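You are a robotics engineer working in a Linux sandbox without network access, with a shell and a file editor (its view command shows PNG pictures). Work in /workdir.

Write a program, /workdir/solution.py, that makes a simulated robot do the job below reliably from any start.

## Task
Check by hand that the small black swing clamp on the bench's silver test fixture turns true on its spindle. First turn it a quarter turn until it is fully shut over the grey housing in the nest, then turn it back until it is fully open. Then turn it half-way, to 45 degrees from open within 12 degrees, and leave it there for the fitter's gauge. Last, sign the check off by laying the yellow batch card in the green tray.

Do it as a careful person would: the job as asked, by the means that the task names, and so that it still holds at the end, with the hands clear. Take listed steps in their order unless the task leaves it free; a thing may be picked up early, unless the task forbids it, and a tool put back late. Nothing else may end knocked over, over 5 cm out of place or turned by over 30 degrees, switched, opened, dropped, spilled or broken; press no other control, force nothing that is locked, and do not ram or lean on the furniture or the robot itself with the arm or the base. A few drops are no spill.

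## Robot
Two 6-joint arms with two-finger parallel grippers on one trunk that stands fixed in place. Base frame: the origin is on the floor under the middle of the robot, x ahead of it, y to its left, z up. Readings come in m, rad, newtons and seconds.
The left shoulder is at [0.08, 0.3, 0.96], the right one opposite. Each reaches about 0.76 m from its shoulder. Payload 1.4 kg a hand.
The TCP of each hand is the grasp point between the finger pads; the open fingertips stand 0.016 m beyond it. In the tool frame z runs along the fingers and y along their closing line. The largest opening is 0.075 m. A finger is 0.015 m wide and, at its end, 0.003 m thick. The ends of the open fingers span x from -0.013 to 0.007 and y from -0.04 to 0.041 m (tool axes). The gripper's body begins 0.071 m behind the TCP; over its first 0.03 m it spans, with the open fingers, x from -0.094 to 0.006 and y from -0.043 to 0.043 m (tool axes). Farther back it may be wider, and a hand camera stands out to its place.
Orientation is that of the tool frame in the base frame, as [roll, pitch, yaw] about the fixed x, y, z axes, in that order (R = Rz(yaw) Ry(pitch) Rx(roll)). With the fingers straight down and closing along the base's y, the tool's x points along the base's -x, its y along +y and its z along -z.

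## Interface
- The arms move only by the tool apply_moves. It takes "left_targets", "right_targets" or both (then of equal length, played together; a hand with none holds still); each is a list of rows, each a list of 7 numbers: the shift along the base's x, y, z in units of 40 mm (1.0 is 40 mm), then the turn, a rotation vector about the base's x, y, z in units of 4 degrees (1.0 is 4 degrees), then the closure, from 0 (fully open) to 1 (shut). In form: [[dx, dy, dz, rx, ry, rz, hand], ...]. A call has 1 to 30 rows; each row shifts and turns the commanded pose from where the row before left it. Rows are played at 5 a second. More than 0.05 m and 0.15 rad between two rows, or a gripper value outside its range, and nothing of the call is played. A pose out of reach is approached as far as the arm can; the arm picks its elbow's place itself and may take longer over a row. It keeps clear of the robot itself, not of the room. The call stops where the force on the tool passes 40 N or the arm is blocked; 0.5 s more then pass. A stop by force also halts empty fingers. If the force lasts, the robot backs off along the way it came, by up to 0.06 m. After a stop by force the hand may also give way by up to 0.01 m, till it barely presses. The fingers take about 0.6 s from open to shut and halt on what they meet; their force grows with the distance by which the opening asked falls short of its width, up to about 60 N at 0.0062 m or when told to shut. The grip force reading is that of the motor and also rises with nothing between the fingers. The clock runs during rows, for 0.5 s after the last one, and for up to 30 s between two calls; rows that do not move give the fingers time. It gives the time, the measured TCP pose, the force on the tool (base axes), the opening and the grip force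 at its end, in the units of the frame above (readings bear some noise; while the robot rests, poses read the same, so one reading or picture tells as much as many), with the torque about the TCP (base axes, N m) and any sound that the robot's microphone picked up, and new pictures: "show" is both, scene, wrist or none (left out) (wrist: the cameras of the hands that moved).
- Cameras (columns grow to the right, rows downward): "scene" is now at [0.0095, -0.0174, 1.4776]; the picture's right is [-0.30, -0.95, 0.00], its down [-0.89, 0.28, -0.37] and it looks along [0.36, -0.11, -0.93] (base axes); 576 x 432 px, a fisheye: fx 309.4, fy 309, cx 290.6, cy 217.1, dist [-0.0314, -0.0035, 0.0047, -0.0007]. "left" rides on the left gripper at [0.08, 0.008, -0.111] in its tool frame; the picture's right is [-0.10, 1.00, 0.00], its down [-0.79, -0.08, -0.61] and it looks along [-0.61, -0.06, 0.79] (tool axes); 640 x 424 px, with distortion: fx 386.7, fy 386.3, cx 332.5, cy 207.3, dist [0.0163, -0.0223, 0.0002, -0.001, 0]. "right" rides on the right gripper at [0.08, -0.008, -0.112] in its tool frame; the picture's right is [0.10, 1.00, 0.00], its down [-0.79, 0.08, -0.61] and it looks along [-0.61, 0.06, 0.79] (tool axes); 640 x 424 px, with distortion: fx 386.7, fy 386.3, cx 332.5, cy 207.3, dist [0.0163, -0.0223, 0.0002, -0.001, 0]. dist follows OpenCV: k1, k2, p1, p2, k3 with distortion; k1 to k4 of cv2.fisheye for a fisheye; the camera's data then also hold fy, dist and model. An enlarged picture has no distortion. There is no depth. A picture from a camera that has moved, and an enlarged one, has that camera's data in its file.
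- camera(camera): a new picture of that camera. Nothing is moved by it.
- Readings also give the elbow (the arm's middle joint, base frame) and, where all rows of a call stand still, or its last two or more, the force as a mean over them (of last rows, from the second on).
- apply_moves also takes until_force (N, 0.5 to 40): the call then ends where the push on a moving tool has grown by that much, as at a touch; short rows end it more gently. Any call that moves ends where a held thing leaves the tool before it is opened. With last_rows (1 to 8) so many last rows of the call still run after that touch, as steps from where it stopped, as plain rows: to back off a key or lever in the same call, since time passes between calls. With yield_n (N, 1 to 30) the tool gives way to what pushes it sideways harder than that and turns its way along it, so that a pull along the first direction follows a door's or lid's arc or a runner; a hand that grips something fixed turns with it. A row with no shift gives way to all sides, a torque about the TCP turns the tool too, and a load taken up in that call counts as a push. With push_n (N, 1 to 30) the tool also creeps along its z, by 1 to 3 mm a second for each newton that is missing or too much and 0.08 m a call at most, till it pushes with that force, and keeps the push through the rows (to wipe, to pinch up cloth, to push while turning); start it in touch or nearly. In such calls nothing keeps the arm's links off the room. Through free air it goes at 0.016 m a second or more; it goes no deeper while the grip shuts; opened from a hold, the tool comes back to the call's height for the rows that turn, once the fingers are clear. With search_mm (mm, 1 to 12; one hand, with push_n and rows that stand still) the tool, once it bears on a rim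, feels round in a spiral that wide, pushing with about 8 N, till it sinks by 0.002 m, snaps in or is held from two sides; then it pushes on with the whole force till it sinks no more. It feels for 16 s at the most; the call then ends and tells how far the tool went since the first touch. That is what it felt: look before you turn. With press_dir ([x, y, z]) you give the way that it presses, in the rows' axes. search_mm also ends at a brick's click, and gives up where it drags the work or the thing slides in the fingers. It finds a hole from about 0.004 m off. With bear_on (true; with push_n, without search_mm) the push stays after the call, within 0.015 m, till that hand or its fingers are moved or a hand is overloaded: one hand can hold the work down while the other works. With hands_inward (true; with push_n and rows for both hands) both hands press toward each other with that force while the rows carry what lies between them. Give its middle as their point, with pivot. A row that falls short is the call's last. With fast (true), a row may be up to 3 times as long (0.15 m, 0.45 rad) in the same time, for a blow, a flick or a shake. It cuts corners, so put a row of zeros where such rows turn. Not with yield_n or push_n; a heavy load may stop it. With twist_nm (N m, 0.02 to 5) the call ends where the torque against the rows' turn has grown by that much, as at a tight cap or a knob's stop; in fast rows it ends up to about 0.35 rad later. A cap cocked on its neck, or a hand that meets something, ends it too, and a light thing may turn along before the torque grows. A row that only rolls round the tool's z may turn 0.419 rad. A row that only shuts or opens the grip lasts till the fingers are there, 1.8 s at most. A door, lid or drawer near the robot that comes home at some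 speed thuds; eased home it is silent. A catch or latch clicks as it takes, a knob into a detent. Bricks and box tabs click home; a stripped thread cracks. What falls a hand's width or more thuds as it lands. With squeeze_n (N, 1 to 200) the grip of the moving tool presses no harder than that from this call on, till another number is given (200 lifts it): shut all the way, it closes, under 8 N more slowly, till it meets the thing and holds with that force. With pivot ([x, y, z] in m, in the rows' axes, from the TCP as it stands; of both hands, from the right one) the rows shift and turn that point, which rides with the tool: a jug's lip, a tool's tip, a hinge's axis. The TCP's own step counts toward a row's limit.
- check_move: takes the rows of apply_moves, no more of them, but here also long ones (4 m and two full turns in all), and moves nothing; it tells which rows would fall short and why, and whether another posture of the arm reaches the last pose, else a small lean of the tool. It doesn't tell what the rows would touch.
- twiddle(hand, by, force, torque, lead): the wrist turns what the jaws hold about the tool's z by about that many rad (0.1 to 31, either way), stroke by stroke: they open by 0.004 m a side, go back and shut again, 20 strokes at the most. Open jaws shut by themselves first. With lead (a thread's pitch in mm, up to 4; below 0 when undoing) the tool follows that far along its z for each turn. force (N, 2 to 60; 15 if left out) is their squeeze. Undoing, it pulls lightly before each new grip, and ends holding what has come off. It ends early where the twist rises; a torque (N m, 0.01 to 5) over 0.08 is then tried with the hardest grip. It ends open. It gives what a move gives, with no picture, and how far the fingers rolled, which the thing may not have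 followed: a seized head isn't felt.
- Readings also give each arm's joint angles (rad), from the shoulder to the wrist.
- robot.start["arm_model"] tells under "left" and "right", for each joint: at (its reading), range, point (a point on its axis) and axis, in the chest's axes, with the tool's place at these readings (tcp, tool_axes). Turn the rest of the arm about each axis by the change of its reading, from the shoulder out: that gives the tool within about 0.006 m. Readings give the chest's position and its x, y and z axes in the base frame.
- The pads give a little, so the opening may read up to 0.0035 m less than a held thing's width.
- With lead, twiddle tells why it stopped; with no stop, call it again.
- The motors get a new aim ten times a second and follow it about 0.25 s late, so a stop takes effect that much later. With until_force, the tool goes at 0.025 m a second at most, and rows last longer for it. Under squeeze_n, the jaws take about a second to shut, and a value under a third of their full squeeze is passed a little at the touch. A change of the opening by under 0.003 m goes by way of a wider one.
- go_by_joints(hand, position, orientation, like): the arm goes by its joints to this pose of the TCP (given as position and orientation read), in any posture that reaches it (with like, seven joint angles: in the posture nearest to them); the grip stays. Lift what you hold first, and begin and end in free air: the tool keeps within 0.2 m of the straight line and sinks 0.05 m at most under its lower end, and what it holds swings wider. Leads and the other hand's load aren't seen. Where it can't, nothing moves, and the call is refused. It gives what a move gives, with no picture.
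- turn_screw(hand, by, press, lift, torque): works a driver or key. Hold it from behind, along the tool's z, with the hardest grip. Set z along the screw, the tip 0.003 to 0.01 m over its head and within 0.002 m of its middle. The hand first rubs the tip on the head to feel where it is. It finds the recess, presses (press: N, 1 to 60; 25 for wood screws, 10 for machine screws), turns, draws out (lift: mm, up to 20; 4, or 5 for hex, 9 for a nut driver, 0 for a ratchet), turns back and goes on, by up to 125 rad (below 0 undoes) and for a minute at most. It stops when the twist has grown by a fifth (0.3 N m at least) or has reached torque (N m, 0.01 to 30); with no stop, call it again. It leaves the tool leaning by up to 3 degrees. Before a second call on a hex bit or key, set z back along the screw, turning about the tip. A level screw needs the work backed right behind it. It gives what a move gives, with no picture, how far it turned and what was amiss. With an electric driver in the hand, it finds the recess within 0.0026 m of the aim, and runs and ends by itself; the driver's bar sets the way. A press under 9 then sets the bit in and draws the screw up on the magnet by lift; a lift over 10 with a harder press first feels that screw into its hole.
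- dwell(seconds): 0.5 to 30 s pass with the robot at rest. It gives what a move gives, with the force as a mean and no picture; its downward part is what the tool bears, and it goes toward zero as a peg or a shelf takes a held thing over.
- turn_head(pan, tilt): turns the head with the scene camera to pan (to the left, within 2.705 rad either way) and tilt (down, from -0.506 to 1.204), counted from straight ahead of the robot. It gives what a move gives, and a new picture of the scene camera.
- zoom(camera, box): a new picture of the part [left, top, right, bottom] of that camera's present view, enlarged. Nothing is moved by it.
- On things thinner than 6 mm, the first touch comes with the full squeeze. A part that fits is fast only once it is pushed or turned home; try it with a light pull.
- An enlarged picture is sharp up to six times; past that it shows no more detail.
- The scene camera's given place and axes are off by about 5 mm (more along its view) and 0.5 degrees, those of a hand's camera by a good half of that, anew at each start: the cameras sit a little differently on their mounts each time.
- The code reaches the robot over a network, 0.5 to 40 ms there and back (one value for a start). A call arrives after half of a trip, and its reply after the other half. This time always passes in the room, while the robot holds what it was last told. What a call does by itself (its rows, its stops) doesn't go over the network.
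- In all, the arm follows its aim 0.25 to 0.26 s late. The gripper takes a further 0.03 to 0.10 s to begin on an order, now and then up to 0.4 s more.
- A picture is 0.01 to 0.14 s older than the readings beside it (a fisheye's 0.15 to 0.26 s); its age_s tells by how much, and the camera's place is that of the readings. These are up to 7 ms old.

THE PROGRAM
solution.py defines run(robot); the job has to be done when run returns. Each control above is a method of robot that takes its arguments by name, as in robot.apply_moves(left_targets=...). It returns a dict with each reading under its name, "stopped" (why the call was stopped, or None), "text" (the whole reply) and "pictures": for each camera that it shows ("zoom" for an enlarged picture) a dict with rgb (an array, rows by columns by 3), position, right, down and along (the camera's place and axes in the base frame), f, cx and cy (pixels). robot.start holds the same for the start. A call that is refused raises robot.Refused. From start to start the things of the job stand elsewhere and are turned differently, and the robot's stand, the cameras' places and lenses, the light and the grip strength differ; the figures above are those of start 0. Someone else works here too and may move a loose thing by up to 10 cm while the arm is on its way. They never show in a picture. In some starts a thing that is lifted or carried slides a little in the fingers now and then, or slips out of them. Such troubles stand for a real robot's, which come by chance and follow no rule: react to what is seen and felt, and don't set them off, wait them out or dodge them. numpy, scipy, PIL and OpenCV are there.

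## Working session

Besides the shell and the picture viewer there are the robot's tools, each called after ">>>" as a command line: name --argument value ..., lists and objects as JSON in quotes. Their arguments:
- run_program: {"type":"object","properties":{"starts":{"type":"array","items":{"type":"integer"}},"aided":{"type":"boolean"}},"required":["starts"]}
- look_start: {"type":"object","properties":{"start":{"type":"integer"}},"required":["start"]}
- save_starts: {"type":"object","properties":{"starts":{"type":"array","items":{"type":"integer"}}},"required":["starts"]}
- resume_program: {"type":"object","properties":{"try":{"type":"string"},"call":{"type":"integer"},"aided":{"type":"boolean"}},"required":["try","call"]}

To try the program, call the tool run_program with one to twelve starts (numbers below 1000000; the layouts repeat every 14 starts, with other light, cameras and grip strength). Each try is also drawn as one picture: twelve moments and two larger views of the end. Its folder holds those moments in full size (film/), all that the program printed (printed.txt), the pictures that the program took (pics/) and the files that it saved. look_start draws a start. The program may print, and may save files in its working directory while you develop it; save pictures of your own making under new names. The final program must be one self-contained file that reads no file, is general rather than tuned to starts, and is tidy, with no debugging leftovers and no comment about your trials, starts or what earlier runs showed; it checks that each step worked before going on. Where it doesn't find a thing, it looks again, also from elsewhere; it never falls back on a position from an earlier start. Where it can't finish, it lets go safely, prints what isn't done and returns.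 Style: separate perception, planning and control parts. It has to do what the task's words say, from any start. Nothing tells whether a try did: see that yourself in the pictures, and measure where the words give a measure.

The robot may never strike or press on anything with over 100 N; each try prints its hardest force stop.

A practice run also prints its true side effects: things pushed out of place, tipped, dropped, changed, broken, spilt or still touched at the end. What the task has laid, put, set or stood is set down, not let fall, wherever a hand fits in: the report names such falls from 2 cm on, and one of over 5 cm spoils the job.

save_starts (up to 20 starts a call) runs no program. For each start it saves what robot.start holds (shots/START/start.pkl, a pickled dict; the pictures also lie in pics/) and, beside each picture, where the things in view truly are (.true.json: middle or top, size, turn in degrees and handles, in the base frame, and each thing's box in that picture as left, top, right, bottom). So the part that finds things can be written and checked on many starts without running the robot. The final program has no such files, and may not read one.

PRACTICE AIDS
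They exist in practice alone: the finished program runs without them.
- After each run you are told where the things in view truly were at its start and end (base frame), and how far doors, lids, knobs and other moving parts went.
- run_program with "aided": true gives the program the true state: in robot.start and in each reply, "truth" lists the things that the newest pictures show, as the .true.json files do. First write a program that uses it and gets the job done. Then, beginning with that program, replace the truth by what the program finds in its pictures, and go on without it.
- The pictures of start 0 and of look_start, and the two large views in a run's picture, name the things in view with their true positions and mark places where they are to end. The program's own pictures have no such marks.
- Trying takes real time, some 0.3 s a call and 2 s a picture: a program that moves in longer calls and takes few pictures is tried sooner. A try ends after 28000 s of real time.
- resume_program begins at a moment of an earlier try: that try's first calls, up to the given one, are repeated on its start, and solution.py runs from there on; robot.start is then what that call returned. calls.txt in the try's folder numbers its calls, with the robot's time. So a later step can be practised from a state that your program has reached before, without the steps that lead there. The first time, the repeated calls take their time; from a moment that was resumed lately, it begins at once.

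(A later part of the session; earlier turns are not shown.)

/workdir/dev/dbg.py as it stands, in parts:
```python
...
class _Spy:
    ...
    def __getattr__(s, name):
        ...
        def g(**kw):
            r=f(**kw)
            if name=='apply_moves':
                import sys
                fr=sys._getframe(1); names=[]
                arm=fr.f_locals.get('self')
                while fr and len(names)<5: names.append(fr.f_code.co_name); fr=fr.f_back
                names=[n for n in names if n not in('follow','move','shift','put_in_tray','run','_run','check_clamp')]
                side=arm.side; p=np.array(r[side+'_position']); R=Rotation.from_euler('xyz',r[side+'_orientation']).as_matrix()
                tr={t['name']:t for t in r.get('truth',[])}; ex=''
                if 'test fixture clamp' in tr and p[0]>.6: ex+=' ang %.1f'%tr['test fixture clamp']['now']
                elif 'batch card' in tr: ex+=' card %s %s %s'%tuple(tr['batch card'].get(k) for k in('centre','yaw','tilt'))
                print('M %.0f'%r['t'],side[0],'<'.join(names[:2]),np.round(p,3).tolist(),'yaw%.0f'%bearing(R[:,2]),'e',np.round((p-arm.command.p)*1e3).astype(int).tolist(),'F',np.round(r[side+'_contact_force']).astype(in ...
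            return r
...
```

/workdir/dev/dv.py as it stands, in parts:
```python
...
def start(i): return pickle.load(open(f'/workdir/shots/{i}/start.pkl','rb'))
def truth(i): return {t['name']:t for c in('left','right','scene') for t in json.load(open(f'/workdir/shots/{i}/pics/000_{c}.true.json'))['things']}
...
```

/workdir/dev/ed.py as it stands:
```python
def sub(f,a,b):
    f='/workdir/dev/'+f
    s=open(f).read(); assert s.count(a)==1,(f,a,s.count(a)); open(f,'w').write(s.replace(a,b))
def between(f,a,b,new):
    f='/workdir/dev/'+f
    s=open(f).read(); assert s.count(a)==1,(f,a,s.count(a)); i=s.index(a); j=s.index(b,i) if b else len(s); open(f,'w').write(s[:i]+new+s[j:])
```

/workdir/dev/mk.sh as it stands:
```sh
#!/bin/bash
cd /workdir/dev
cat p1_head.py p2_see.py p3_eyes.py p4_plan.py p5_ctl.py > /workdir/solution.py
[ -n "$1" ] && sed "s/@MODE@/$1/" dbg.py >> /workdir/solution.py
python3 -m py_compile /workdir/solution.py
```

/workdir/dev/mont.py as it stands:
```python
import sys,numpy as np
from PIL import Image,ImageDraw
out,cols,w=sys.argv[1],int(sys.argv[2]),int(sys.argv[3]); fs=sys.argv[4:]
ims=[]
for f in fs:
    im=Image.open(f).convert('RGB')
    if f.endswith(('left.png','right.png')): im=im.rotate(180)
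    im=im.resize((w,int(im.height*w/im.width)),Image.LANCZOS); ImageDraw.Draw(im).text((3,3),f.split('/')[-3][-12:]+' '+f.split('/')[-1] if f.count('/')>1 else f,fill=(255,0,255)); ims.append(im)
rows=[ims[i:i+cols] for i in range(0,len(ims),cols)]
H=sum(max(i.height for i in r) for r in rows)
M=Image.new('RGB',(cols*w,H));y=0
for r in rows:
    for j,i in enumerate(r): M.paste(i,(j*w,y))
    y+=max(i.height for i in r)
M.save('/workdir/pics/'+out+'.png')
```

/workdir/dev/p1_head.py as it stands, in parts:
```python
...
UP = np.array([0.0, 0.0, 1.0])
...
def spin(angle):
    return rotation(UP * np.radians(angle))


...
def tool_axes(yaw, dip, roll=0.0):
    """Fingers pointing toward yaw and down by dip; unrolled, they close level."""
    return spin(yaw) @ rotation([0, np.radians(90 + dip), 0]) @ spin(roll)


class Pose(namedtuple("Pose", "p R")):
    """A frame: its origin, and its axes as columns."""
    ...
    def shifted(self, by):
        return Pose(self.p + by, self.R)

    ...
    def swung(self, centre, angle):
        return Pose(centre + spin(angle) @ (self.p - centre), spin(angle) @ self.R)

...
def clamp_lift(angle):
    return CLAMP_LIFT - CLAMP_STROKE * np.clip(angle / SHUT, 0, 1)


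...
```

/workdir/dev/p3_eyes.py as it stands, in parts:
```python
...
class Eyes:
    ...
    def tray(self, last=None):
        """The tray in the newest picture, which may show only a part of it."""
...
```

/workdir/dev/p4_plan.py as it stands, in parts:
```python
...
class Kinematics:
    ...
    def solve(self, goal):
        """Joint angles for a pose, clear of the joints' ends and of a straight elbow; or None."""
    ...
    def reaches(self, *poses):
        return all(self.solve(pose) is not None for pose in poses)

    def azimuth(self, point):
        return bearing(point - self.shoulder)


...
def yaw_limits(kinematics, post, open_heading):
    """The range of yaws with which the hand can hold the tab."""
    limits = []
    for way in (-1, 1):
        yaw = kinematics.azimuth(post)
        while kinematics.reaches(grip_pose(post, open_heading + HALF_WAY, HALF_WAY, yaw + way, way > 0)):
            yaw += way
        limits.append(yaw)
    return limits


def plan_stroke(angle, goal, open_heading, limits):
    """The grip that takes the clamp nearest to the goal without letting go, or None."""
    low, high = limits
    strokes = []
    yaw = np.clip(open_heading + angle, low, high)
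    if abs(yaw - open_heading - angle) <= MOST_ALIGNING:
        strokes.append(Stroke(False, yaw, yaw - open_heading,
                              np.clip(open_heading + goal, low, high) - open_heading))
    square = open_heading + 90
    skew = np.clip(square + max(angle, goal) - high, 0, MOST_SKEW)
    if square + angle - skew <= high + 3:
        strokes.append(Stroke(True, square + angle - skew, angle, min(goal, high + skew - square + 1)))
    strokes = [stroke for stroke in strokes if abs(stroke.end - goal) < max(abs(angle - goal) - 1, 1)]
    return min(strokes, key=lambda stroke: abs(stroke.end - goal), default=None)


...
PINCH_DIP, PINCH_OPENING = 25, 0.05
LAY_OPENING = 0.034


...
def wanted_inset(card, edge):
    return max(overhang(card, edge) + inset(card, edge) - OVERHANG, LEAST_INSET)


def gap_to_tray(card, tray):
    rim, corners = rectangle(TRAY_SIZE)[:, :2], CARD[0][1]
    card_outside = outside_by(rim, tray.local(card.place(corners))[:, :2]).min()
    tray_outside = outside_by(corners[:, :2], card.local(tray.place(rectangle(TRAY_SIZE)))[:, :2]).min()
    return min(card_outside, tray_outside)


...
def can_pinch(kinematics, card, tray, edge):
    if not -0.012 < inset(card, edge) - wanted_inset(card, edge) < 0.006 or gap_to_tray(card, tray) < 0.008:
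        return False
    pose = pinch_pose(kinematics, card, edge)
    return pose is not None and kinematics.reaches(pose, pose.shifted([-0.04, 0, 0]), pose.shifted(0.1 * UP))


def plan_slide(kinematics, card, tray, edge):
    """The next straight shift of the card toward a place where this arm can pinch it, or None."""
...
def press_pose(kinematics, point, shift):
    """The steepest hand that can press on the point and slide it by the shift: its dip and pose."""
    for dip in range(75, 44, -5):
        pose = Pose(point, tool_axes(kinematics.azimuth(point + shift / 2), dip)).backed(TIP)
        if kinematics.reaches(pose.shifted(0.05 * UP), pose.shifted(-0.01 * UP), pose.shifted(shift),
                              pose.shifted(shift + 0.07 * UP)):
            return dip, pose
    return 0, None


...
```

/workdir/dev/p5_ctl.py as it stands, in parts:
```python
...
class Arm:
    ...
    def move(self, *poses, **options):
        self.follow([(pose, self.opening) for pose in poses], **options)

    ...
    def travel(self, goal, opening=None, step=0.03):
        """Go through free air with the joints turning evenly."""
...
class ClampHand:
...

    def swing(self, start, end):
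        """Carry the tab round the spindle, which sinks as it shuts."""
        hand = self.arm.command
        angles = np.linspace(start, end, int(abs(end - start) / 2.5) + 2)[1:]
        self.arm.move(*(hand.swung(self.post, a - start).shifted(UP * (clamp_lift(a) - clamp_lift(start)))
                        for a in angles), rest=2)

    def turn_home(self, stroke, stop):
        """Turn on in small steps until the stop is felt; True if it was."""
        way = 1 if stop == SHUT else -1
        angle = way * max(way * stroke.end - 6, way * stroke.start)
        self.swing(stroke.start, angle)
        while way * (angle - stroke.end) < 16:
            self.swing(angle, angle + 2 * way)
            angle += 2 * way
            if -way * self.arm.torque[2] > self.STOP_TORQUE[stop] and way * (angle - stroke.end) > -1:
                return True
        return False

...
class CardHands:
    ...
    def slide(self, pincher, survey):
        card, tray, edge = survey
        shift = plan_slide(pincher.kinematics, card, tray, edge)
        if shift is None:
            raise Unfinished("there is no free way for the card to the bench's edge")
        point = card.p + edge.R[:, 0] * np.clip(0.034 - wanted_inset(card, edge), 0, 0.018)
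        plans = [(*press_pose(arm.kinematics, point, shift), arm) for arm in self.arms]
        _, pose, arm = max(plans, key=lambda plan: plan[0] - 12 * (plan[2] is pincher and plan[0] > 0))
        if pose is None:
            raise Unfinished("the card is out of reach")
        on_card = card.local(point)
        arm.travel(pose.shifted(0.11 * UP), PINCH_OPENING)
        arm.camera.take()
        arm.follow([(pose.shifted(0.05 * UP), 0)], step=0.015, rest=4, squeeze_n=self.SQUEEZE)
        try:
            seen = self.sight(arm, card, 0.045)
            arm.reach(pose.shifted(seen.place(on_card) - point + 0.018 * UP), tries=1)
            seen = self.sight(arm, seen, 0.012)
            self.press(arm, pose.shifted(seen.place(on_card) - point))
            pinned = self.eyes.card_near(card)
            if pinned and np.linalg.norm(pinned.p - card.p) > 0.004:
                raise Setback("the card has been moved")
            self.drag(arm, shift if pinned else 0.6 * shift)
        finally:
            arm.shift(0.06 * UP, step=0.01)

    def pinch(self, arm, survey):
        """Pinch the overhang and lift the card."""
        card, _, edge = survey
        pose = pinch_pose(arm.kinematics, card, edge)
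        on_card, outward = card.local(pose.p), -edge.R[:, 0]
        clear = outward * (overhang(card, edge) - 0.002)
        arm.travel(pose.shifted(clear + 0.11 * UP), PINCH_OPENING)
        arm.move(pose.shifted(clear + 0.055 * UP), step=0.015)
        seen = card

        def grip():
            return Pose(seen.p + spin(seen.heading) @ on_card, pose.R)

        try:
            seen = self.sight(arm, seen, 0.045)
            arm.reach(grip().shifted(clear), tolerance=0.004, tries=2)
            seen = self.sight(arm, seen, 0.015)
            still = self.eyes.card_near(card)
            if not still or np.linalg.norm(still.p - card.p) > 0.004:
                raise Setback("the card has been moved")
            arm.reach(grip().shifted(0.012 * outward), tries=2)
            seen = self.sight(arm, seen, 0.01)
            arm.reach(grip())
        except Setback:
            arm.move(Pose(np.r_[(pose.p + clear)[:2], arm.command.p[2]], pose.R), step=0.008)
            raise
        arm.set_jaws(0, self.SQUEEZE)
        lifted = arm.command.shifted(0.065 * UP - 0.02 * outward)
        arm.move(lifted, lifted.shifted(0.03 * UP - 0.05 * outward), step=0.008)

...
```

```bash
cd /workdir/runs; grep -v "circle_to\|let_go" 013_start3/printed.txt | cut -c1-150 | sed -n 5,75p
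```

```text
V survey [(0.422 -0.089 0.880 h111.7 t0.2) (0.483 -0.322 0.881 h100.1 t0.2) (0.325 -0.089 0.880 h0.0 t0.0)] q [1.0, 1.0, 1.0, 1.0] cpu0.5
V find_clamp (0.755 0.144 1.037 h-90.1 t0.2) q [0.85] cpu0.5
M 21 l travel<come_near [0.538, 0.446, 1.038] yaw17 e [-114, 279, -51] F [4, 1, 3] Tz 0.04 w 0.066    card [0.418, -0.078, 0.88] -68.0 0
M 25 l travel<come_near [0.652, 0.169, 1.096] yaw-12 e [0, 2, 7] F [-4, 2, 1] Tz 0.0 w 0.066    ang 0.0
V find [(0.739 0.147 1.068 h-92.0 t2.8) [-0.9, -1.2, 4.1] 0.674] q [0.31, 0.82, 0.1] cpu0.4
M 27 l come_near [0.659, 0.167, 1.111] yaw-12 e [-1, 2, 5] F [-4, 0, 0] Tz -0.03 w 0.066    ang 0.0
V find [(0.739 0.148 1.067 h-91.5 t2.5) [-0.9, -1.2, 4.1] 0.674] q [0.34, 0.9, 0.45] cpu0.6
V yaw_limits [-52.658 26.342] q [] cpu0.1
V plan_stroke [True -18.071 0.000 45.413] q [] cpu0.0
M 30 l take_hold<turn_to [0.673, 0.162, 1.101] yaw-18 e [-2, 2, 2] F [-5, 2, -2] Tz -0.03 w 0.066    ang 0.0
V find [(0.738 0.147 1.066 h-91.0 t2.8) [-0.9, -1.2, 4.1] 0.674] q [0.46, 0.76, 0.44] cpu0.5
M 32 l reach<take_hold [0.691, 0.154, 1.102] yaw-18 e [-2, 2, 5] F [-6, 2, -1] Tz -0.05 w 0.066    ang 0.0
M 33 l reach<take_hold [0.691, 0.154, 1.1] yaw-18 e [-1, 2, 7] F [-3, 1, 0] Tz -0.06 w 0.066    ang 0.0
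V find [(0.736 0.147 1.065 h-90.8 t2.6) [-0.9, -1.2, 4.1] 0.674] q [0.47, 0.74, 0.46] cpu0.4
M 34 l reach<take_hold [0.706, 0.149, 1.098] yaw-18 e [-2, 3, 5] F [-4, 1, 0] Tz -0.02 w 0.066    ang 0.0
M 36 l reach<take_hold [0.734, 0.139, 1.103] yaw-18 e [-2, 2, 7] F [-7, 1, -2] Tz -0.03 w 0.066    ang 0.0
M 38 l set_jaws<take_hold [0.734, 0.138, 1.103] yaw-18 e [-2, 1, 7] F [-6, 1, 0] Tz -0.01 w 0.0387    ang 0.1
M 43 l swing<turn_to [0.736, 0.144, 1.142] yaw28 e [-8, 4, 50] F [-7, 2, 2] Tz 0.15 w 0.0385    ang 46.1
V clamp_angle 45.219 q [0.82, 0.33, 0.25, 0.82] cpu0.7
V plan_stroke [False -44.852 45.219 90.000] q [] cpu0.0
M 55 l take_hold<turn_to [0.69, 0.191, 1.1] yaw-45 e [-4, 2, 8] F [-6, 1, 0] Tz -0.04 w 0.0396    ang 45.3
V find [(0.738 0.144 1.061 h-44.1 t5.5) [-0.9, -1.2, 4.1] 0.674] q [0.5, 0.9, 0.13] cpu0.5
M 57 l reach<take_hold [0.708, 0.175, 1.089] yaw-45 e [-4, 2, 6] F [-7, 1, 0] Tz -0.04 w 0.0396    ang 45.3
V find [(0.736 0.145 1.060 h-44.5 t4.7) [-0.9, -1.2, 4.1] 0.674] q [0.46, 0.82, 0.37] cpu0.3
M 59 l reach<take_hold [0.718, 0.163, 1.09] yaw-45 e [-3, 2, 7] F [-5, 1, -1] Tz -0.03 w 0.0396    ang 45.3
M 60 l reach<take_hold [0.74, 0.142, 1.094] yaw-45 e [-3, 2, 9] F [-2, 1, 1] Tz -0.03 w 0.0396    ang 45.3
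M 63 l set_jaws<take_hold [0.739, 0.139, 1.092] yaw-45 e [-4, -1, 7] F [-6, 1, 0] Tz 0.11 w 0.0077    ang 43.9
M 67 l swing<turn_home [0.739, 0.145, 1.091] yaw-7 e [-5, 0, 9] F [-15, 4, 0] Tz -0.26 w 0.0075    ang 82.0
M 68 l swing<turn_home [0.738, 0.146, 1.091] yaw-5 e [-5, 0, 9] F [-14, 4, 0] Tz -0.21 w 0.0075    ang 84.0
M 69 l swing<turn_home [0.738, 0.146, 1.09] yaw-2 e [-6, 1, 9] F [-14, 5, 0] Tz -0.19 w 0.0075    ang 86.0
M 70 l swing<turn_home [0.738, 0.147, 1.09] yaw-0 e [-5, 1, 9] F [-15, 4, -1] Tz -0.22 w 0.0075    ang 88.6
M 72 l swing<turn_home [0.738, 0.148, 1.09] yaw2 e [-5, 1, 9] F [-14, 4, 1] Tz -0.31 w 0.0077 click   ang 89.9
M 73 l swing<turn_home [0.738, 0.147, 1.09] yaw3 e [-5, 0, 9] F [-13, 4, 1] Tz -0.85 w 0.0077    ang 90.0
V clamp_angle 89.906 q [0.3, 0.46, 0.9, 0.9] cpu0.7
The clamp stands at 90 degrees from open.
V plan_stroke [False -0.165 89.906 37.413] q [] cpu0.0
M 86 l take_hold<turn_to [0.672, 0.144, 1.088] yaw0 e [-3, -1, 5] F [-5, 0, -1] Tz 0.06 w 0.0398    ang 90.0
V find [(0.732 0.152 1.064 h1.5 t0.2) [-0.9, -1.2, 4.1] 0.674] q [0.23, 0.89, 0.11] cpu0.4
M 88 l reach<take_hold [0.688, 0.152, 1.09] yaw0 e [-4, -1, 7] F [-6, 2, 0] Tz 0.04 w 0.0398    ang 90.0
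V find [(0.732 0.151 1.063 h-1.7 t1.7) [-0.9, -1.2, 4.1] 0.674] q [0.23, 0.85, 0.43] cpu0.5
M 90 l reach<take_hold [0.706, 0.151, 1.088] yaw0 e [-3, -1, 7] F [-7, 1, -1] Tz 0.04 w 0.0398    ang 90.0
M 91 l reach<take_hold [0.736, 0.152, 1.091] yaw-0 e [-4, -1, 7] F [-8, 2, -1] Tz 0.03 w 0.0398    ang 90.0
M 94 l set_jaws<take_hold [0.736, 0.151, 1.09] yaw-1 e [-3, -2, 6] F [-7, 1, 0] Tz 0.17 w 0.0077    ang 89.3
M 99 l swing<turn_to [0.738, 0.142, 1.092] yaw-52 e [0, -4, 4] F [-8, -1, -2] Tz 0.06 w 0.0077    ang 36.9
V clamp_angle 36.857 q [0.48, 0.32, 0.23, 0.82] cpu1.3
V plan_stroke [True 26.342 36.857 0.000] q [] cpu0.0
M 112 l take_hold<turn_to [0.673, 0.115, 1.097] yaw27 e [-4, 0, 6] F [-9, 4, -2] Tz 0.0 w 0.0656    ang 36.9
V find [(0.728 0.152 1.058 h-52.3 t3.8) [-0.9, -1.2, 4.1] 0.674] q [0.21, 0.77, 0.33] cpu0.4
M 114 l reach<take_hold [0.688, 0.123, 1.087] yaw26 e [-4, 0, 6] F [-12, 7, -2] Tz 0.02 w 0.0656    ang 36.9
V find [(0.729 0.152 1.059 h-54.3 t2.7) [-0.9, -1.2, 4.1] 0.674] q [0.26, 0.79, 0.71] cpu0.5
M 116 l reach<take_hold [0.706, 0.131, 1.091] yaw26 e [-3, -1, 8] F [6, -4, 1] Tz 0.02 w 0.0656    ang 36.9
M 117 l reach<take_hold [0.731, 0.144, 1.091] yaw26 e [-4, 0, 7] F [-9, 3, -2] Tz 0.02 w 0.0656    ang 36.9
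M 120 l set_jaws<take_hold [0.732, 0.144, 1.091] yaw26 e [-2, -1, 7] F [-5, 1, 1] Tz 0.04 w 0.0396    ang 36.7
M 123 l swing<turn_home [0.731, 0.142, 1.097] yaw-4 e [0, -1, 10] F [0, -1, 0] Tz 0.15 w 0.0396    ang 6.7
M 124 l swing<turn_home [0.731, 0.142, 1.098] yaw-6 e [0, -1, 11] F [5, -2, 2] Tz 0.13 w 0.0396    ang 4.8
M 126 l swing<turn_home [0.731, 0.142, 1.098] yaw-8 e [1, -1, 11] F [4, -2, 2] Tz 0.13 w 0.0396    ang 2.7
M 127 l swing<turn_home [0.731, 0.142, 1.098] yaw-10 e [1, -1, 11] F [4, -3, 2] Tz 0.08 w 0.0396    ang 0.6
M 128 l swing<turn_home [0.731, 0.142, 1.098] yaw-11 e [1, -1, 11] F [5, -3, 1] Tz 0.52 w 0.0394    ang -0.0
V clamp_angle -0.058 q [0.17, 0.14, 0.23, 0.82] cpu0.8
The clamp stands at -0 degrees from open.
V plan_stroke [True -18.129 -0.058 45.000] q [] cpu0.0
M 140 l take_hold<turn_to [0.662, 0.168, 1.092] yaw-18 e [-4, 3, 1] F [-6, 2, 0] Tz -0.05 w 0.0664    ang -0.0
V find [(0.739 0.147 1.068 h-92.7 t3.8) [-0.9, -1.2, 4.1] 0.674] q [0.3, 0.78, 0.37] cpu0.4
M 142 l reach<take_hold [0.692, 0.153, 1.104] yaw-18 e [-3, 2, 5] F [-10, 3, -2] Tz -0.01 w 0.0664    ang -0.0
M 143 l reach<take_hold [0.692, 0.154, 1.102] yaw-18 e [-3, 2, 6] F [-5, 1, -1] Tz -0.01 w 0.0664    ang -0.0
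V find [(0.737 0.147 1.065 h-90.8 t2.6) [-0.9, -1.2, 4.1] 0.674] q [0.45, 0.72, 0.46] cpu0.4
M 144 l reach<take_hold [0.706, 0.15, 1.098] yaw-18 e [-3, 2, 6] F [-6, 2, -2] Tz 0.0 w 0.0664    ang -0.0
M 146 l reach<take_hold [0.735, 0.141, 1.103] yaw-18 e [-3, 3, 7] F [-7, 1, -1] Tz -0.04 w 0.0664    ang -0.0
M 148 l set_jaws<take_hold [0.734, 0.138, 1.103] yaw-19 e [-3, 1, 7] F [-6, 2, 1] Tz -0.06 w 0.0385    ang 0.1
M 153 l swing<turn_to [0.738, 0.145, 1.121] yaw28 e [-6, 4, 30] F [-12, 4, 0] Tz 0.02 w 0.0385    ang 46.6
V clamp_angle 46.407 q [0.84, 0.34, 0.26, 0.8] cpu0.9
```

View /workdir/runs/013_start3/film.png

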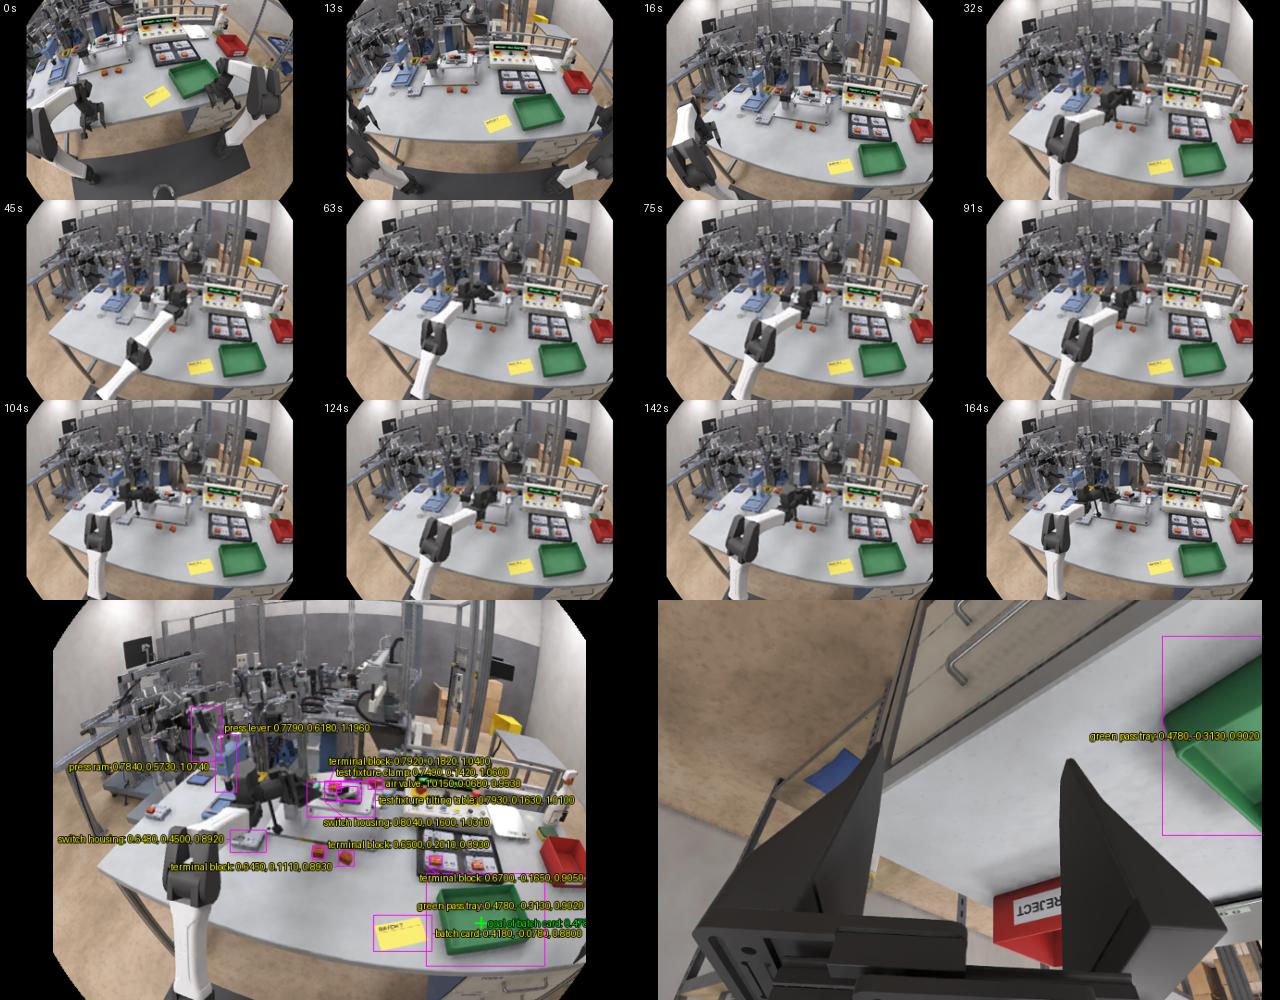

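```bash
cd /workdir/dev; cat > t10.py <<'E'
from dv import *
s=start(3); K=Kinematics(s,'left'); K.LEAST_BEND=0.04
for p,yaw in(([.744,.140,1.092],27.3),([.744,.141,1.091],27),([.735,.144,1.084],26.3),([.738,.146,1.088],-52.6)):
  for dip in(-2,-4,-6):
    a=K.solve(Pose(np.array(p),tool_axes(yaw,dip))); print(p,yaw,dip,None if a is None else a.round(2))
E
python3 t10.py; cd ..; ls runs/013_start3/film; python3 dev/mont.py a 2 700 runs/013_start3/film/*0[3-4]*
```

```text
[0.744, 0.14, 1.092] 27.3 -2 None
[0.744, 0.14, 1.092] 27.3 -4 [ 0.42  1.2   0.38 -0.11  2.46 -0.09]
[0.744, 0.14, 1.092] 27.3 -6 [ 0.42  1.16  0.49 -0.25  2.46 -0.13]
[0.744, 0.141, 1.091] 27 -2 None
[0.744, 0.141, 1.091] 27 -4 [ 0.42  1.17  0.44 -0.15  2.45 -0.09]
[0.744, 0.141, 1.091] 27 -6 [ 0.42  1.14  0.53 -0.27  2.45 -0.13]
[0.735, 0.144, 1.084] 26.3 -2 [ 0.41  1.04  0.67 -0.19  2.44 -0.04]
[0.735, 0.144, 1.084] 26.3 -4 [ 0.42  1.03  0.72 -0.3   2.44 -0.08]
[0.735, 0.144, 1.084] 26.3 -6 [ 0.42  1.03  0.77 -0.39  2.44 -0.12]
[0.738, 0.146, 1.088] -52.6 -2 [ 0.04  1.08  0.57 -0.14  0.69  0.04]
[0.738, 0.146, 1.088] -52.6 -4 [ 0.03  1.07  0.64 -0.25  0.69  0.08]
[0.738, 0.146, 1.088] -52.6 -6 [ 0.03  1.06  0.7  -0.35  0.69  0.13]
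00_0s.png
01_13s.png
02_16s.png
03_32s.png
04_45s.png
05_63s.png
06_75s.png
07_91s.png
08_104s.png
09_124s.png
10_142s.png
11_164s.png
```

```bash
cd /workdir/dev; python3 - <<'E'
from ed import *
sub('p4_plan.py','''    """The range of yaws with which the hand can hold the tab."""
    limits = []
''','''    """The range of yaws with which the hand can hold the tab, with some reach to spare."""
    limits, post = [], post + spin(kinematics.azimuth(post)) @ [0.004, 0, 0]
''')
sub('p4_plan.py','min(goal, high + skew - square + 1)','min(goal, high + skew - square)')
sub('p4_plan.py','<= high + 3:','<= high + 4:')
between('p5_ctl.py','    def swing(self, start, end):','    def turn_home','''    def swing(self, start, end):
        """Carry the tab round the spindle, which sinks as it shuts, as far as the arm reaches."""
        hand = self.arm.command
        angles = np.linspace(start, end, int(abs(end - start) / 2.5) + 2)[1:]
        path = [hand.swung(self.post, a - start).shifted(UP * (clamp_lift(a) - clamp_lift(start))) for a in angles]
        while path and not self.arm.kinematics.reaches(path[-1]):
            path.pop()
        self.arm.move(hand, *path, rest=2)

''')
sub('dbg.py',"'w',r[side+'_width'],","'w',r[side+'_width'],'el%.2f'%r[side+'_joint angles'][3],")
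E
./mk.sh card
```

```text
(no output)
```

>>> run_program --starts '[0]' --aided true

```text
start 0: the program ran to its end; ended at 16 s after 30 calls; force stops 0; side effects: none; picture: runs/014_start0/film.png
truly, at the start (base frame, m): test fixture clamp middle [0.738, 0.187, 1.064], turned to 0.0 degrees (shut 90.0, open 0.0); batch card middle [0.443, -0.013, 0.88], turned 118.0 degrees; green pass tray middle [0.458, -0.253, 0.902], turned -100.0 degrees; terminal block middle [0.645, 0.29, 0.893], turned -114.0 degrees; terminal block middle [0.65, 0.38, 0.893], turned -87.0 degrees; switch housing middle [0.648, 0.5, 0.892], turned -87.0 degrees
truly, at the end (base frame, m): test fixture clamp middle [0.738, 0.187, 1.064], turned to 0.0 degrees (shut 90.0, open 0.0); batch card middle [0.443, -0.013, 0.88], turned 118.0 degrees; green pass tray middle [0.458, -0.253, 0.902], turned -100.0 degrees; switch housing middle [0.648, 0.5, 0.892], turned -87.0 degrees
truly, parts that move: test fixture clamp turns from 90 (shut) to 0 (open) degrees: 0 at the start, 0 to 0 on the way, 0 at the end
he left arm's reach
V survey [(0.437 -0.015 0.895 h118.0 t0.2) (0.451 -0.251 0.895 h79.9 t0.1) (0.315 -0.015 0.895 h0.0 t0.0)] q [1.0, 1.0, 1.0, 0.83] cpu0.5
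V plan_slide [-0.097, 0.0, 0.0] q [] cpu0.0
Trying again: a pose is out of the left arm's reach
V survey [(0.437 -0.015 0.895 h118.0 t0.2) (0.452 -0.251 0.895 h79.9 t0.1) (0.315 -0.015 0.895 h0.0 t0.0)] q [1.0, 1.0, 1.0, 0.83] cpu0.5
V plan_slide [-0.097, 0.0, 0.0] q [] cpu0.0
Trying again: a pose is out of the left arm's reach
V survey [(0.437 -0.015 0.895 h118.0 t0.2) (0.452 -0.251 0.895 h80.0 t0.1) (0.315 -0.015 0.895 h0.0 t0.0)] q [1.0, 1.0, 1.0, 0.83] cpu0.4
V plan_slide [-0.097, 0.0, 0.0] q [] cpu0.0
Trying again: a pose is out of the left arm's reach
V survey [(0.437 -0.015 0.895 h118.0 t0.2) (0.452 -0.251 0.895 h79.9 t0.1) (0.315 -0.015 0.895 h0.0 t0.0)] q [1.0, 1.0, 1.0, 0.83] cpu0.6
V plan_slide [-0.097, 0.0, 0.0] q [] cpu0.0
Trying again: a pose is out of the left arm's reach
V survey [(0.437 -0.015 0.895 h118.0 t0.2) (0.452 -0.251 0.895 h79.9 t0.1) (0.315 -0.015 0.895 h0.0 t0.0)] q [1.0, 1.0, 1.0, 0.83] cpu0.5
V plan_slide [-0.097, 0.0, 0.0] q [] cpu0.0
Trying again: a pose is out of the left arm's reach
V survey [(0.437 -0.015 0.895 h118.0 t0.2) (0.452 -0.251 0.895 h79.9 t0.1) (0.315 -0.015 0.895 h0.0 t0.0)] q [1.0, 1.0, 1.0, 0.83] cpu0.5
V plan_slide [-0.097, 0.0, 0.0] q [] cpu0.0
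Trying again: a pose is out of the left arm's reach
V survey [(0.437 -0.015 0.895 h118.0 t0.2) (0.452 -0.251 0.895 h79.9 t0.1) (0.315 -0.015 0.895 h0.0 t0.0)] q [1.0, 1.0, 1.0, 0.83] cpu0.5
V plan_slide [-0.097, 0.0, 0.0] q [] cpu0.0
Trying again: a pose is out of the left arm's reach
V survey [(0.437 -0.015 0.895 h118.0 t0.2) (0.452 -0.251 0.895 h79.9 t0.1) (0.315 -0.015 0.895 h0.0 t0.0)] q [1.0, 1.0, 1.0, 0.83] cpu0.5
V plan_slide [-0.097, 0.0, 0.0] q [] cpu0.0
Trying again: a pose is out of the left arm's reach
V survey [(0.437 -0.015 0.895 h118.0 t0.2) (0.452 -0.251 0.895 h79.9 t0.1) (0.315 -0.015 0.895 h0.0 t0.0)] q [1.0, 1.0, 1.0, 0.83] cpu0.5
V plan_slide [-0.097, 0.0, 0.0] q [] cpu0.0
Trying again: a pose is out of the left arm's reach
V survey [(0.437 -0.015 0.895 h118.0 t0.2) (0.452 -0.251 0.895 h79.9 t0.1) (0.315 -0.015 0.895 h0.0 t0.0)] q [1.0, 1.0, 1.0, 0.83] cpu0.5
V plan_slide [-0.097, 0.0, 0.0] q [] cpu0.0
Trying again: a pose is out of the left arm's reach
Stopped, as the card did not get into the tray. Not done: shut the clamp, open the clamp, set the clamp half-way, lay the card in the tray.
```

```bash
cd /workdir/dev; python3 - <<'E'
from ed import *
sub('p4_plan.py','''        if kinematics.reaches(pose.shifted(0.05 * UP), pose.shifted(-0.01 * UP), pose.shifted(shift),
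                              pose.shifted(shift + 0.07 * UP)):''','''        if kinematics.reaches(*(pose.shifted(along + height * UP)
                                for along in (0, shift) for height in (-0.02, HOVER))):''')
sub('p4_plan.py','LAY_OPENING = 0.034','LAY_OPENING = 0.034\nHOVER = 0.09                # height from which the hand comes down to the card')
sub('p5_ctl.py','arm.travel(pose.shifted(0.11 * UP), PINCH_OPENING)','arm.travel(pose.shifted(HOVER * UP), PINCH_OPENING)')
sub('p5_ctl.py','arm.travel(pose.shifted(clear + 0.11 * UP), PINCH_OPENING)','arm.travel(pose.shifted(clear + HOVER * UP), PINCH_OPENING)')
sub('p4_plan.py','pose.shifted([-0.04, 0, 0]), pose.shifted(0.1 * UP))','pose.shifted([-0.04, 0, 0]),\n                                                   pose.shifted([-0.04, 0, HOVER]), pose.shifted(HOVER * UP))')
E
./mk.sh card; cat > t11.py <<'E'
from dv import *
for i in range(14):
    s=start(i); t=truth(i); K={k:Kinematics(s,k) for k in('left','right')}
    c=t['batch card']; tr=t['green pass tray']
    card=Pose(np.array(c['centre']),spin(c['yaw'])); tray=Pose(np.r_[tr['centre'][:2],.88],spin(tr['yaw'])); edge=Pose(np.array([.32,0,.88]),np.eye(3))
    sh=plan_slide(K['right'],card,tray,edge)
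    if sh is None: print(i,'none'); continue
    point=card.p+edge.R[:,0]*np.clip(.034-wanted_inset(card,edge),0,.018)
    print(i,card.p[:2],c['yaw'],tray.p[:2],tr['yaw'],sh.round(3),[press_pose(K[k],point,sh)[0] for k in K],round(gap_to_tray(card,tray),3))
E
python3 t11.py
```

```text
0 [ 0.443 -0.013] 118.0 [ 0.458 -0.253] -100.0 [-0.098  0.     0.   ] [70, 70] 0.03
1 [0.435 0.176] -143.0 [ 0.407 -0.141] 93.0 [-0.079  0.     0.   ] [75, 50] 0.118
2 [ 0.534 -0.011] -122.0 [ 0.447 -0.331] -22.0 [-0.186  0.     0.   ] [55, 55] 0.165
3 [ 0.418 -0.078] -68.0 [ 0.478 -0.313] 100.0 [-0.077  0.     0.   ] [65, 75] 0.042
4 [0.533 0.107] -44.0 [ 0.461 -0.198] -179.0 [-0.179  0.     0.   ] [65, 45] 0.121
5 [0.452 0.101] -144.0 [ 0.473 -0.199] -98.0 [-0.096  0.     0.   ] [75, 55] 0.074
6 [0.442 0.133] -103.0 [ 0.426 -0.14 ] -66.0 [-0.106  0.     0.   ] [75, 50] 0.039
7 [0.531 0.128] 179.0 [ 0.435 -0.174] -77.0 [-0.185  0.     0.   ] [65, 0] 0.117
8 [0.435 0.082] 138.0 [ 0.437 -0.167] 111.0 [-0.08  0.    0.  ] [75, 60] 0.029
9 [0.52  0.125] 152.0 [ 0.418 -0.158] 81.0 [-0.164  0.     0.   ] [70, 45] 0.106
10 [0.478 0.003] -6.0 [ 0.436 -0.34 ] 58.0 [-0.129  0.     0.   ] [65, 65] 0.121
11 [0.479 0.008] 134.0 [ 0.451 -0.319] 110.0 [-0.126  0.     0.   ] [65, 65] 0.072
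12 [0.4   0.052] 59.0 [ 0.394 -0.25 ] -89.0 [-0.053  0.     0.   ] [75, 70] 0.098
13 [0.444 0.173] 128.0 [ 0.402 -0.09 ] -90.0 [-0.093  0.     0.   ] [75, 45] 0.06
```

>>> run_program --starts '[0]' --aided true

```text
start 0: the program ran to its end; ended at 129 s after 85 calls; force stops 0; side effects: card tipped; card is still touched; picture: runs/015_start0/film.png
truly, at the start (base frame, m): test fixture clamp middle [0.738, 0.187, 1.064], turned to 0.0 degrees (shut 90.0, open 0.0); batch card middle [0.443, -0.013, 0.88], turned 118.0 degrees; green pass tray middle [0.458, -0.253, 0.902], turned -100.0 degrees; terminal block middle [0.645, 0.29, 0.893], turned -114.0 degrees; terminal block middle [0.65, 0.38, 0.893], turned -87.0 degrees; switch housing middle [0.648, 0.5, 0.892], turned -87.0 degrees
truly, at the end (base frame, m): test fixture clamp middle [0.738, 0.187, 1.064], turned to 0.0 degrees (shut 90.0, open 0.0); batch card middle [0.22, -0.491, 0.993], turned -46.0 degrees; green pass tray middle [0.458, -0.253, 0.902], turned -100.0 degrees; switch housing middle [0.648, 0.5, 0.892], turned -87.0 degrees
truly, parts that move: test fixture clamp turns from 90 (shut) to 0 (open) degrees: 0 at the start, 0 to 0 on the way, 0 at the end; test fixture tilting table turns from 0 (shut) to 65 (open) degrees: 0 at the start, 0 to 0 on the way, 0 at the end; top drawer slides from 0 (shut) to 420 (open) mm: 0 at the start, 0 to 0 on the way, 0 at the end; test fixture clamp pad slides from 0 (shut) to 3 (open) mm: -0 at the start, -0 to -0 on the way, -0 at the end; test fixture clamp spindle slides from 0 (shut) to 8 (open) mm: 0 at the start, 0 to 0 on the way, 0 at the end
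.019, 0.88] 117.0 0
M 85 r travel<pinch [0.26, -0.001, 0.993] yaw5 e [0, 1, 2] F [0, -1, 1] Tz 0.05 w 0.05 el2.01    card [0.347, -0.019, 0.88] 117.0 0
M 86 r pinch [0.26, -0.0, 0.959] yaw5 e [0, 2, 3] F [0, -1, 2] Tz -0.02 w 0.05 el2.09    card [0.347, -0.019, 0.88] 117.0 0
V find [(0.341 -0.008 0.870 h117.1 t4.7) [1.0, 3.9, -0.5] 0.639] q [0.64, 0.97, 0.97] cpu0.3
M 89 r reach<pinch [0.259, 0.012, 0.876] yaw5 e [1, 2, 1] F [1, 0, 2] Tz 0.02 w 0.05 el2.14    card [0.347, -0.019, 0.88] 117.0 0
V find [(0.347 -0.010 0.868 h116.5 t4.9) [1.0, 3.9, -0.5] 0.639] q [0.64, 0.97, 0.97] cpu0.5
V card_near (0.342 -0.021 0.894 h117.4 t0.1) q [0.94] cpu0.2
M 91 r reach<pinch [0.285, 0.011, 0.878] yaw5 e [-1, 3, 4] F [-2, 0, 2] Tz -0.08 w 0.05 el2.17    card [0.347, -0.019, 0.88] 117.0 0
M 92 r reach<pinch [0.287, 0.009, 0.872] yaw5 e [-2, 1, 1] F [-1, 1, -1] Tz -0.1 w 0.05 el2.19    card [0.347, -0.019, 0.88] 117.0 0
V find [(0.344 -0.015 0.873 h117.1 t4.9) [1.5, 4.2, -0.1] 0.667] q [0.67, 0.93, 0.93] cpu0.3
M 94 r reach<pinch [0.296, 0.004, 0.875] yaw5 e [-2, 1, -3] F [0, 3, -2] Tz -0.01 w 0.05 el2.20    card [0.347, -0.019, 0.88] 117.0 0
M 95 r reach<pinch [0.296, 0.005, 0.881] yaw5 e [-1, 2, -3] F [0, 3, -2] Tz -0.05 w 0.05 el2.20    card [0.347, -0.019, 0.88] 117.0 0
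M 99 r set_jaws<pinch [0.3, 0.007, 0.9] yaw4 e [2, 4, 17] F [0, 1, 2] Tz 0.01 w 0.0008 el2.19    card [0.35, -0.019, 0.892] 116.0 17
M 103 r pinch [0.364, 0.002, 0.971] yaw4 e [-3, -1, -7] F [-1, 2, 0] Tz -0.03 w 0.0002 el2.03    card [0.41, -0.021, 0.954] 115.0 25
V held_card (0.404 -0.023 0.968 h115.5 t24.7) q [0.89] cpu0.1
V plan_lay [[[0.434, -0.223, 0.952] -32.931] [[-0.017, -0.022], [0.101, 0.023], [0.074, 0.094], [-0.044, 0.049]] (0.452 -0.251 0.895 h79.9 t0.1)] q [] cpu1.3
M 106 r lay [0.366, 0.004, 1.0] yaw4 e [-2, 1, -7] F [0, 0, -2] Tz -0.04 w 0.0002 el1.96    card [0.411, -0.019, 0.983] 115.0 25
M 110 r lay [0.432, -0.222, 1.007] yaw-33 e [-2, 0, 0] F [-2, -1, -3] Tz -0.01 w 0.0002 el1.92    card [0.452, -0.264, 0.988] 78.0 32
V held_card None q [] cpu0.0
V held_card None q [] cpu0.0
Trying again: the card is not in the fingers
M 116 r travel<rest [0.234, -0.506, 1.046] yaw-52 e [0, 1, -3] F [1, 0, -1] Tz 0.01 w 0.0002 el1.59    card [0.22, -0.491, 0.993] -46.0 88
V survey [None (0.452 -0.251 0.895 h79.9 t0.1) None] q [0.84, 0.83, 0.83, 0.83] cpu0.5
Stopped, as the card or the tray cannot be found. Not done: shut the clamp, open the clamp, set the clamp half-way, lay the card in the tray.
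```

```bash
cd /workdir/runs; cut -c1-175 015_start0/printed.txt | sed -n 5,52p; ls 015_start0/pics | grep png | tail -22 | tr '\n' ' '
```

```text
V plan_slide [-0.097, 0.0, 0.0] q [] cpu0.0
M 17 l travel<slide [0.44, -0.009, 1.003] yaw-43 e [0, 2, 3] F [-9, 6, -6] Tz 0.08 w 0.05 el0.83    card [0.443, -0.013, 0.88] 118.0 0
M 19 l slide [0.441, -0.009, 0.954] yaw-43 e [0, 2, -6] F [6, -5, 1] Tz 0.0 w 0.023 el1.07    card [0.443, -0.013, 0.88] 118.0 0
V find [(0.445 -0.026 0.890 h117.4 t3.8) [1.8, 1.8, -3.7] 0.680] q [0.98, 0.81] cpu0.4
M 21 l reach<slide [0.45, -0.021, 0.935] yaw-43 e [1, 2, 6] F [0, 0, 2] Tz 0.03 w 0.0 el1.11    card [0.443, -0.013, 0.88] 118.0 0
V find [(0.443 -0.027 0.889 h117.2 t3.7) [1.8, 1.8, -3.7] 0.680] q [0.95, 0.8] cpu0.2
M 23 l reach<press [0.447, -0.024, 0.91] yaw-44 e [1, 1, 7] F [1, 0, 2] Tz -0.07 w 0.0 el1.18    card [0.443, -0.013, 0.88] 118.0 0
M 24 l press<slide [0.447, -0.024, 0.906] yaw-43 e [1, 1, 8] F [0, 0, 1] Tz -0.04 w 0.0 el1.19    card [0.443, -0.013, 0.88] 118.0 0
M 24 l press<slide [0.448, -0.025, 0.906] yaw-43 e [2, 0, 12] F [2, 0, 5] Tz -0.03 w 0.0 el1.19    card [0.444, -0.014, 0.88] 118.0 0
M 25 l press<slide [0.448, -0.025, 0.905] yaw-43 e [2, 0, 15] F [5, -3, 6] Tz -0.08 w 0.0 el1.19    card [0.444, -0.014, 0.88] 118.0 0
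V card_near (0.438 -0.016 0.895 h118.0 t0.2) q [0.83] cpu0.2
M 28 l drag<slide [0.426, -0.03, 0.907] yaw-40 e [20, -5, 17] F [6, -3, 4] Tz -0.05 w 0.0 el1.40    card [0.428, -0.018, 0.88] 118.0 0
M 30 l drag<slide [0.386, -0.032, 0.907] yaw-41 e [20, -9, 17] F [5, -2, 4] Tz 0.0 w 0.0 el1.58    card [0.395, -0.02, 0.88] 118.0 0
M 32 l drag<slide [0.349, -0.028, 0.907] yaw-42 e [20, -12, 17] F [5, -2, 4] Tz -0.08 w 0.0 el1.73    card [0.363, -0.017, 0.88] 118.0 0
M 34 l drag<slide [0.352, -0.027, 0.905] yaw-41 e [3, 1, 15] F [-6, 4, 4] Tz 0.03 w 0.0 el1.65    card [0.362, -0.017, 0.88] 118.0 0
M 36 l slide [0.349, -0.026, 0.945] yaw-42 e [0, 2, -5] F [-1, 2, -1] Tz 0.02 w 0.0 el1.48    card [0.362, -0.017, 0.88] 118.0 0
M 37 l rest [0.35, -0.026, 1.013] yaw-42 e [1, 1, 4] F [-2, 4, -2] Tz -0.02 w 0.0 el1.21    card [0.362, -0.017, 0.88] 118.0 0
M 43 l travel<rest [0.235, 0.509, 1.049] yaw51 e [2, 2, 0] F [2, 1, 1] Tz 0.05 w 0.0 el1.57    card [0.362, -0.017, 0.88] 118.0 0
V survey [(0.357 -0.019 0.895 h117.5 t0.1) (0.452 -0.251 0.895 h79.9 t0.1) (0.315 -0.018 0.895 h-0.8 t0.0)] q [1.0, 1.0, 1.0, 0.83] cpu0.6
V plan_slide [-0.016, 0.0, 0.0] q [] cpu0.0
M 50 l travel<slide [0.361, -0.014, 1.004] yaw-47 e [-1, 2, 4] F [-2, 2, -1] Tz 0.0 w 0.0502 el0.91    card [0.362, -0.017, 0.88] 118.0 0
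M 52 l slide [0.361, -0.016, 0.955] yaw-47 e [-1, 1, -5] F [4, -3, 0] Tz 0.12 w 0.0232 el1.13    card [0.362, -0.017, 0.88] 118.0 0
V find [(0.362 -0.033 0.888 h116.9 t3.6) [1.8, 1.8, -3.7] 0.680] q [0.96, 0.81] cpu0.3
M 55 l reach<slide [0.37, -0.029, 0.933] yaw-47 e [2, 1, 7] F [0, 0, 1] Tz -0.06 w 0.0 el1.18    card [0.362, -0.017, 0.88] 118.0 0
V find [(0.361 -0.032 0.886 h116.8 t3.8) [1.8, 1.8, -3.7] 0.680] q [0.93, 0.79] cpu0.2
M 56 l reach<press [0.367, -0.031, 0.908] yaw-47 e [2, 0, 7] F [0, 0, 2] Tz -0.06 w 0.0 el1.24    card [0.362, -0.017, 0.88] 118.0 0
M 57 l press<slide [0.366, -0.031, 0.904] yaw-47 e [2, 0, 7] F [2, 0, 3] Tz -0.04 w 0.0 el1.26    card [0.362, -0.017, 0.88] 118.0 0
M 58 l press<slide [0.367, -0.031, 0.903] yaw-47 e [2, 0, 11] F [4, -4, 6] Tz -0.02 w 0.0 el1.26    card [0.362, -0.017, 0.88] 118.0 0
M 59 l press<slide [0.366, -0.031, 0.903] yaw-47 e [2, -1, 15] F [4, -3, 7] Tz -0.05 w 0.0 el1.26    card [0.362, -0.017, 0.88] 118.0 0
V card_near (0.357 -0.019 0.895 h117.5 t0.1) q [0.81] cpu0.2
M 61 l drag<slide [0.364, -0.032, 0.904] yaw-42 e [17, -2, 16] F [5, -2, 5] Tz -0.02 w 0.0 el1.35    card [0.362, -0.017, 0.88] 118.0 0
M 62 l drag<slide [0.351, -0.034, 0.904] yaw-42 e [20, -5, 16] F [5, -2, 6] Tz -0.02 w 0.0 el1.42    card [0.351, -0.02, 0.88] 118.0 0
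M 63 l drag<slide [0.348, -0.034, 0.904] yaw-42 e [20, -8, 16] F [5, -3, 6] Tz -0.03 w 0.0 el1.44    card [0.349, -0.019, 0.88] 117.0 0
M 65 l drag<slide [0.35, -0.032, 0.903] yaw-43 e [2, 1, 15] F [-4, 5, 3] Tz 0.07 w 0.0 el1.34    card [0.348, -0.019, 0.88] 117.0 0
M 67 l slide [0.35, -0.033, 0.95] yaw-45 e [1, 1, 2] F [-3, 5, -2] Tz 0.02 w 0.0 el1.14    card [0.347, -0.019, 0.88] 117.0 0
M 68 l rest [0.35, -0.033, 1.012] yaw-46 e [2, 1, 3] F [-5, 5, -4] Tz -0.02 w 0.0 el0.77    card [0.347, -0.019, 0.88] 117.0 0
M 75 l travel<rest [0.235, 0.507, 1.049] yaw51 e [2, 0, 0] F [3, 1, 2] Tz 0.01 w 0.0 el1.57    card [0.347, -0.019, 0.88] 117.0 0
V survey [(0.342 -0.021 0.894 h117.4 t0.1) (0.451 -0.251 0.895 h79.9 t0.1) (0.315 -0.021 0.894 h0.0 t0.0)] q [1.0, 1.0, 1.0, 0.83] cpu0.5
M 80 r travel<pinch [0.397, -0.292, 1.001] yaw-42 e [138, -290, 10] F [-3, -3, 0] Tz 0.0 w 0.05 el1.78    card [0.347, -0.019, 0.88] 117.0 0
M 85 r travel<pinch [0.26, -0.001, 0.993] yaw5 e [0, 1, 2] F [0, -1, 1] Tz 0.05 w 0.05 el2.01    card [0.347, -0.019, 0.88] 117.0 0
M 86 r pinch [0.26, -0.0, 0.959] yaw5 e [0, 2, 3] F [0, -1, 2] Tz -0.02 w 0.05 el2.09    card [0.347, -0.019, 0.88] 117.0 0
V find [(0.341 -0.008 0.870 h117.1 t4.7) [1.0, 3.9, -0.5] 0.639] q [0.64, 0.97, 0.97] cpu0.3
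M 89 r reach<pinch [0.259, 0.012, 0.876] yaw5 e [1, 2, 1] F [1, 0, 2] Tz 0.02 w 0.05 el2.14    card [0.347, -0.019, 0.88] 117.0 0
V find [(0.347 -0.010 0.868 h116.5 t4.9) [1.0, 3.9, -0.5] 0.639] q [0.64, 0.97, 0.97] cpu0.5
V card_near (0.342 -0.021 0.894 h117.4 t0.1) q [0.94] cpu0.2
M 91 r reach<pinch [0.285, 0.011, 0.878] yaw5 e [-1, 3, 4] F [-2, 0, 2] Tz -0.08 w 0.05 el2.17    card [0.347, -0.019, 0.88] 117.0 0
M 92 r reach<pinch [0.287, 0.009, 0.872] yaw5 e [-2, 1, 1] F [-1, 1, -1] Tz -0.1 w 0.05 el2.19    card [0.347, -0.019, 0.88] 117.0 0
V find [(0.344 -0.015 0.873 h117.1 t4.9) [1.5, 4.2, -0.1] 0.667] q [0.67, 0.93, 0.93] cpu0.3
047_zoom.png 058_scene.png 059_zoom.png 065_right.png 067_right.png 068_zoom.png 072_right.png 078_zoom.png 079_scene.png 083_zoom.png 084_zoom.png 087_scene.png 088_scene.png 090_scene.png 091_scene.png 093_scene.png 094_scene.png 096_scene.png 097_scene.png 099_scene.png 100_scene.png 102_scene.png 
```

```bash
cd /workdir; python3 dev/mont.py a 3 520 runs/015_start0/pics/{065_right,067_right,072_right,078_zoom,083_zoom,079_scene}.png
```

```text
(no output)
```

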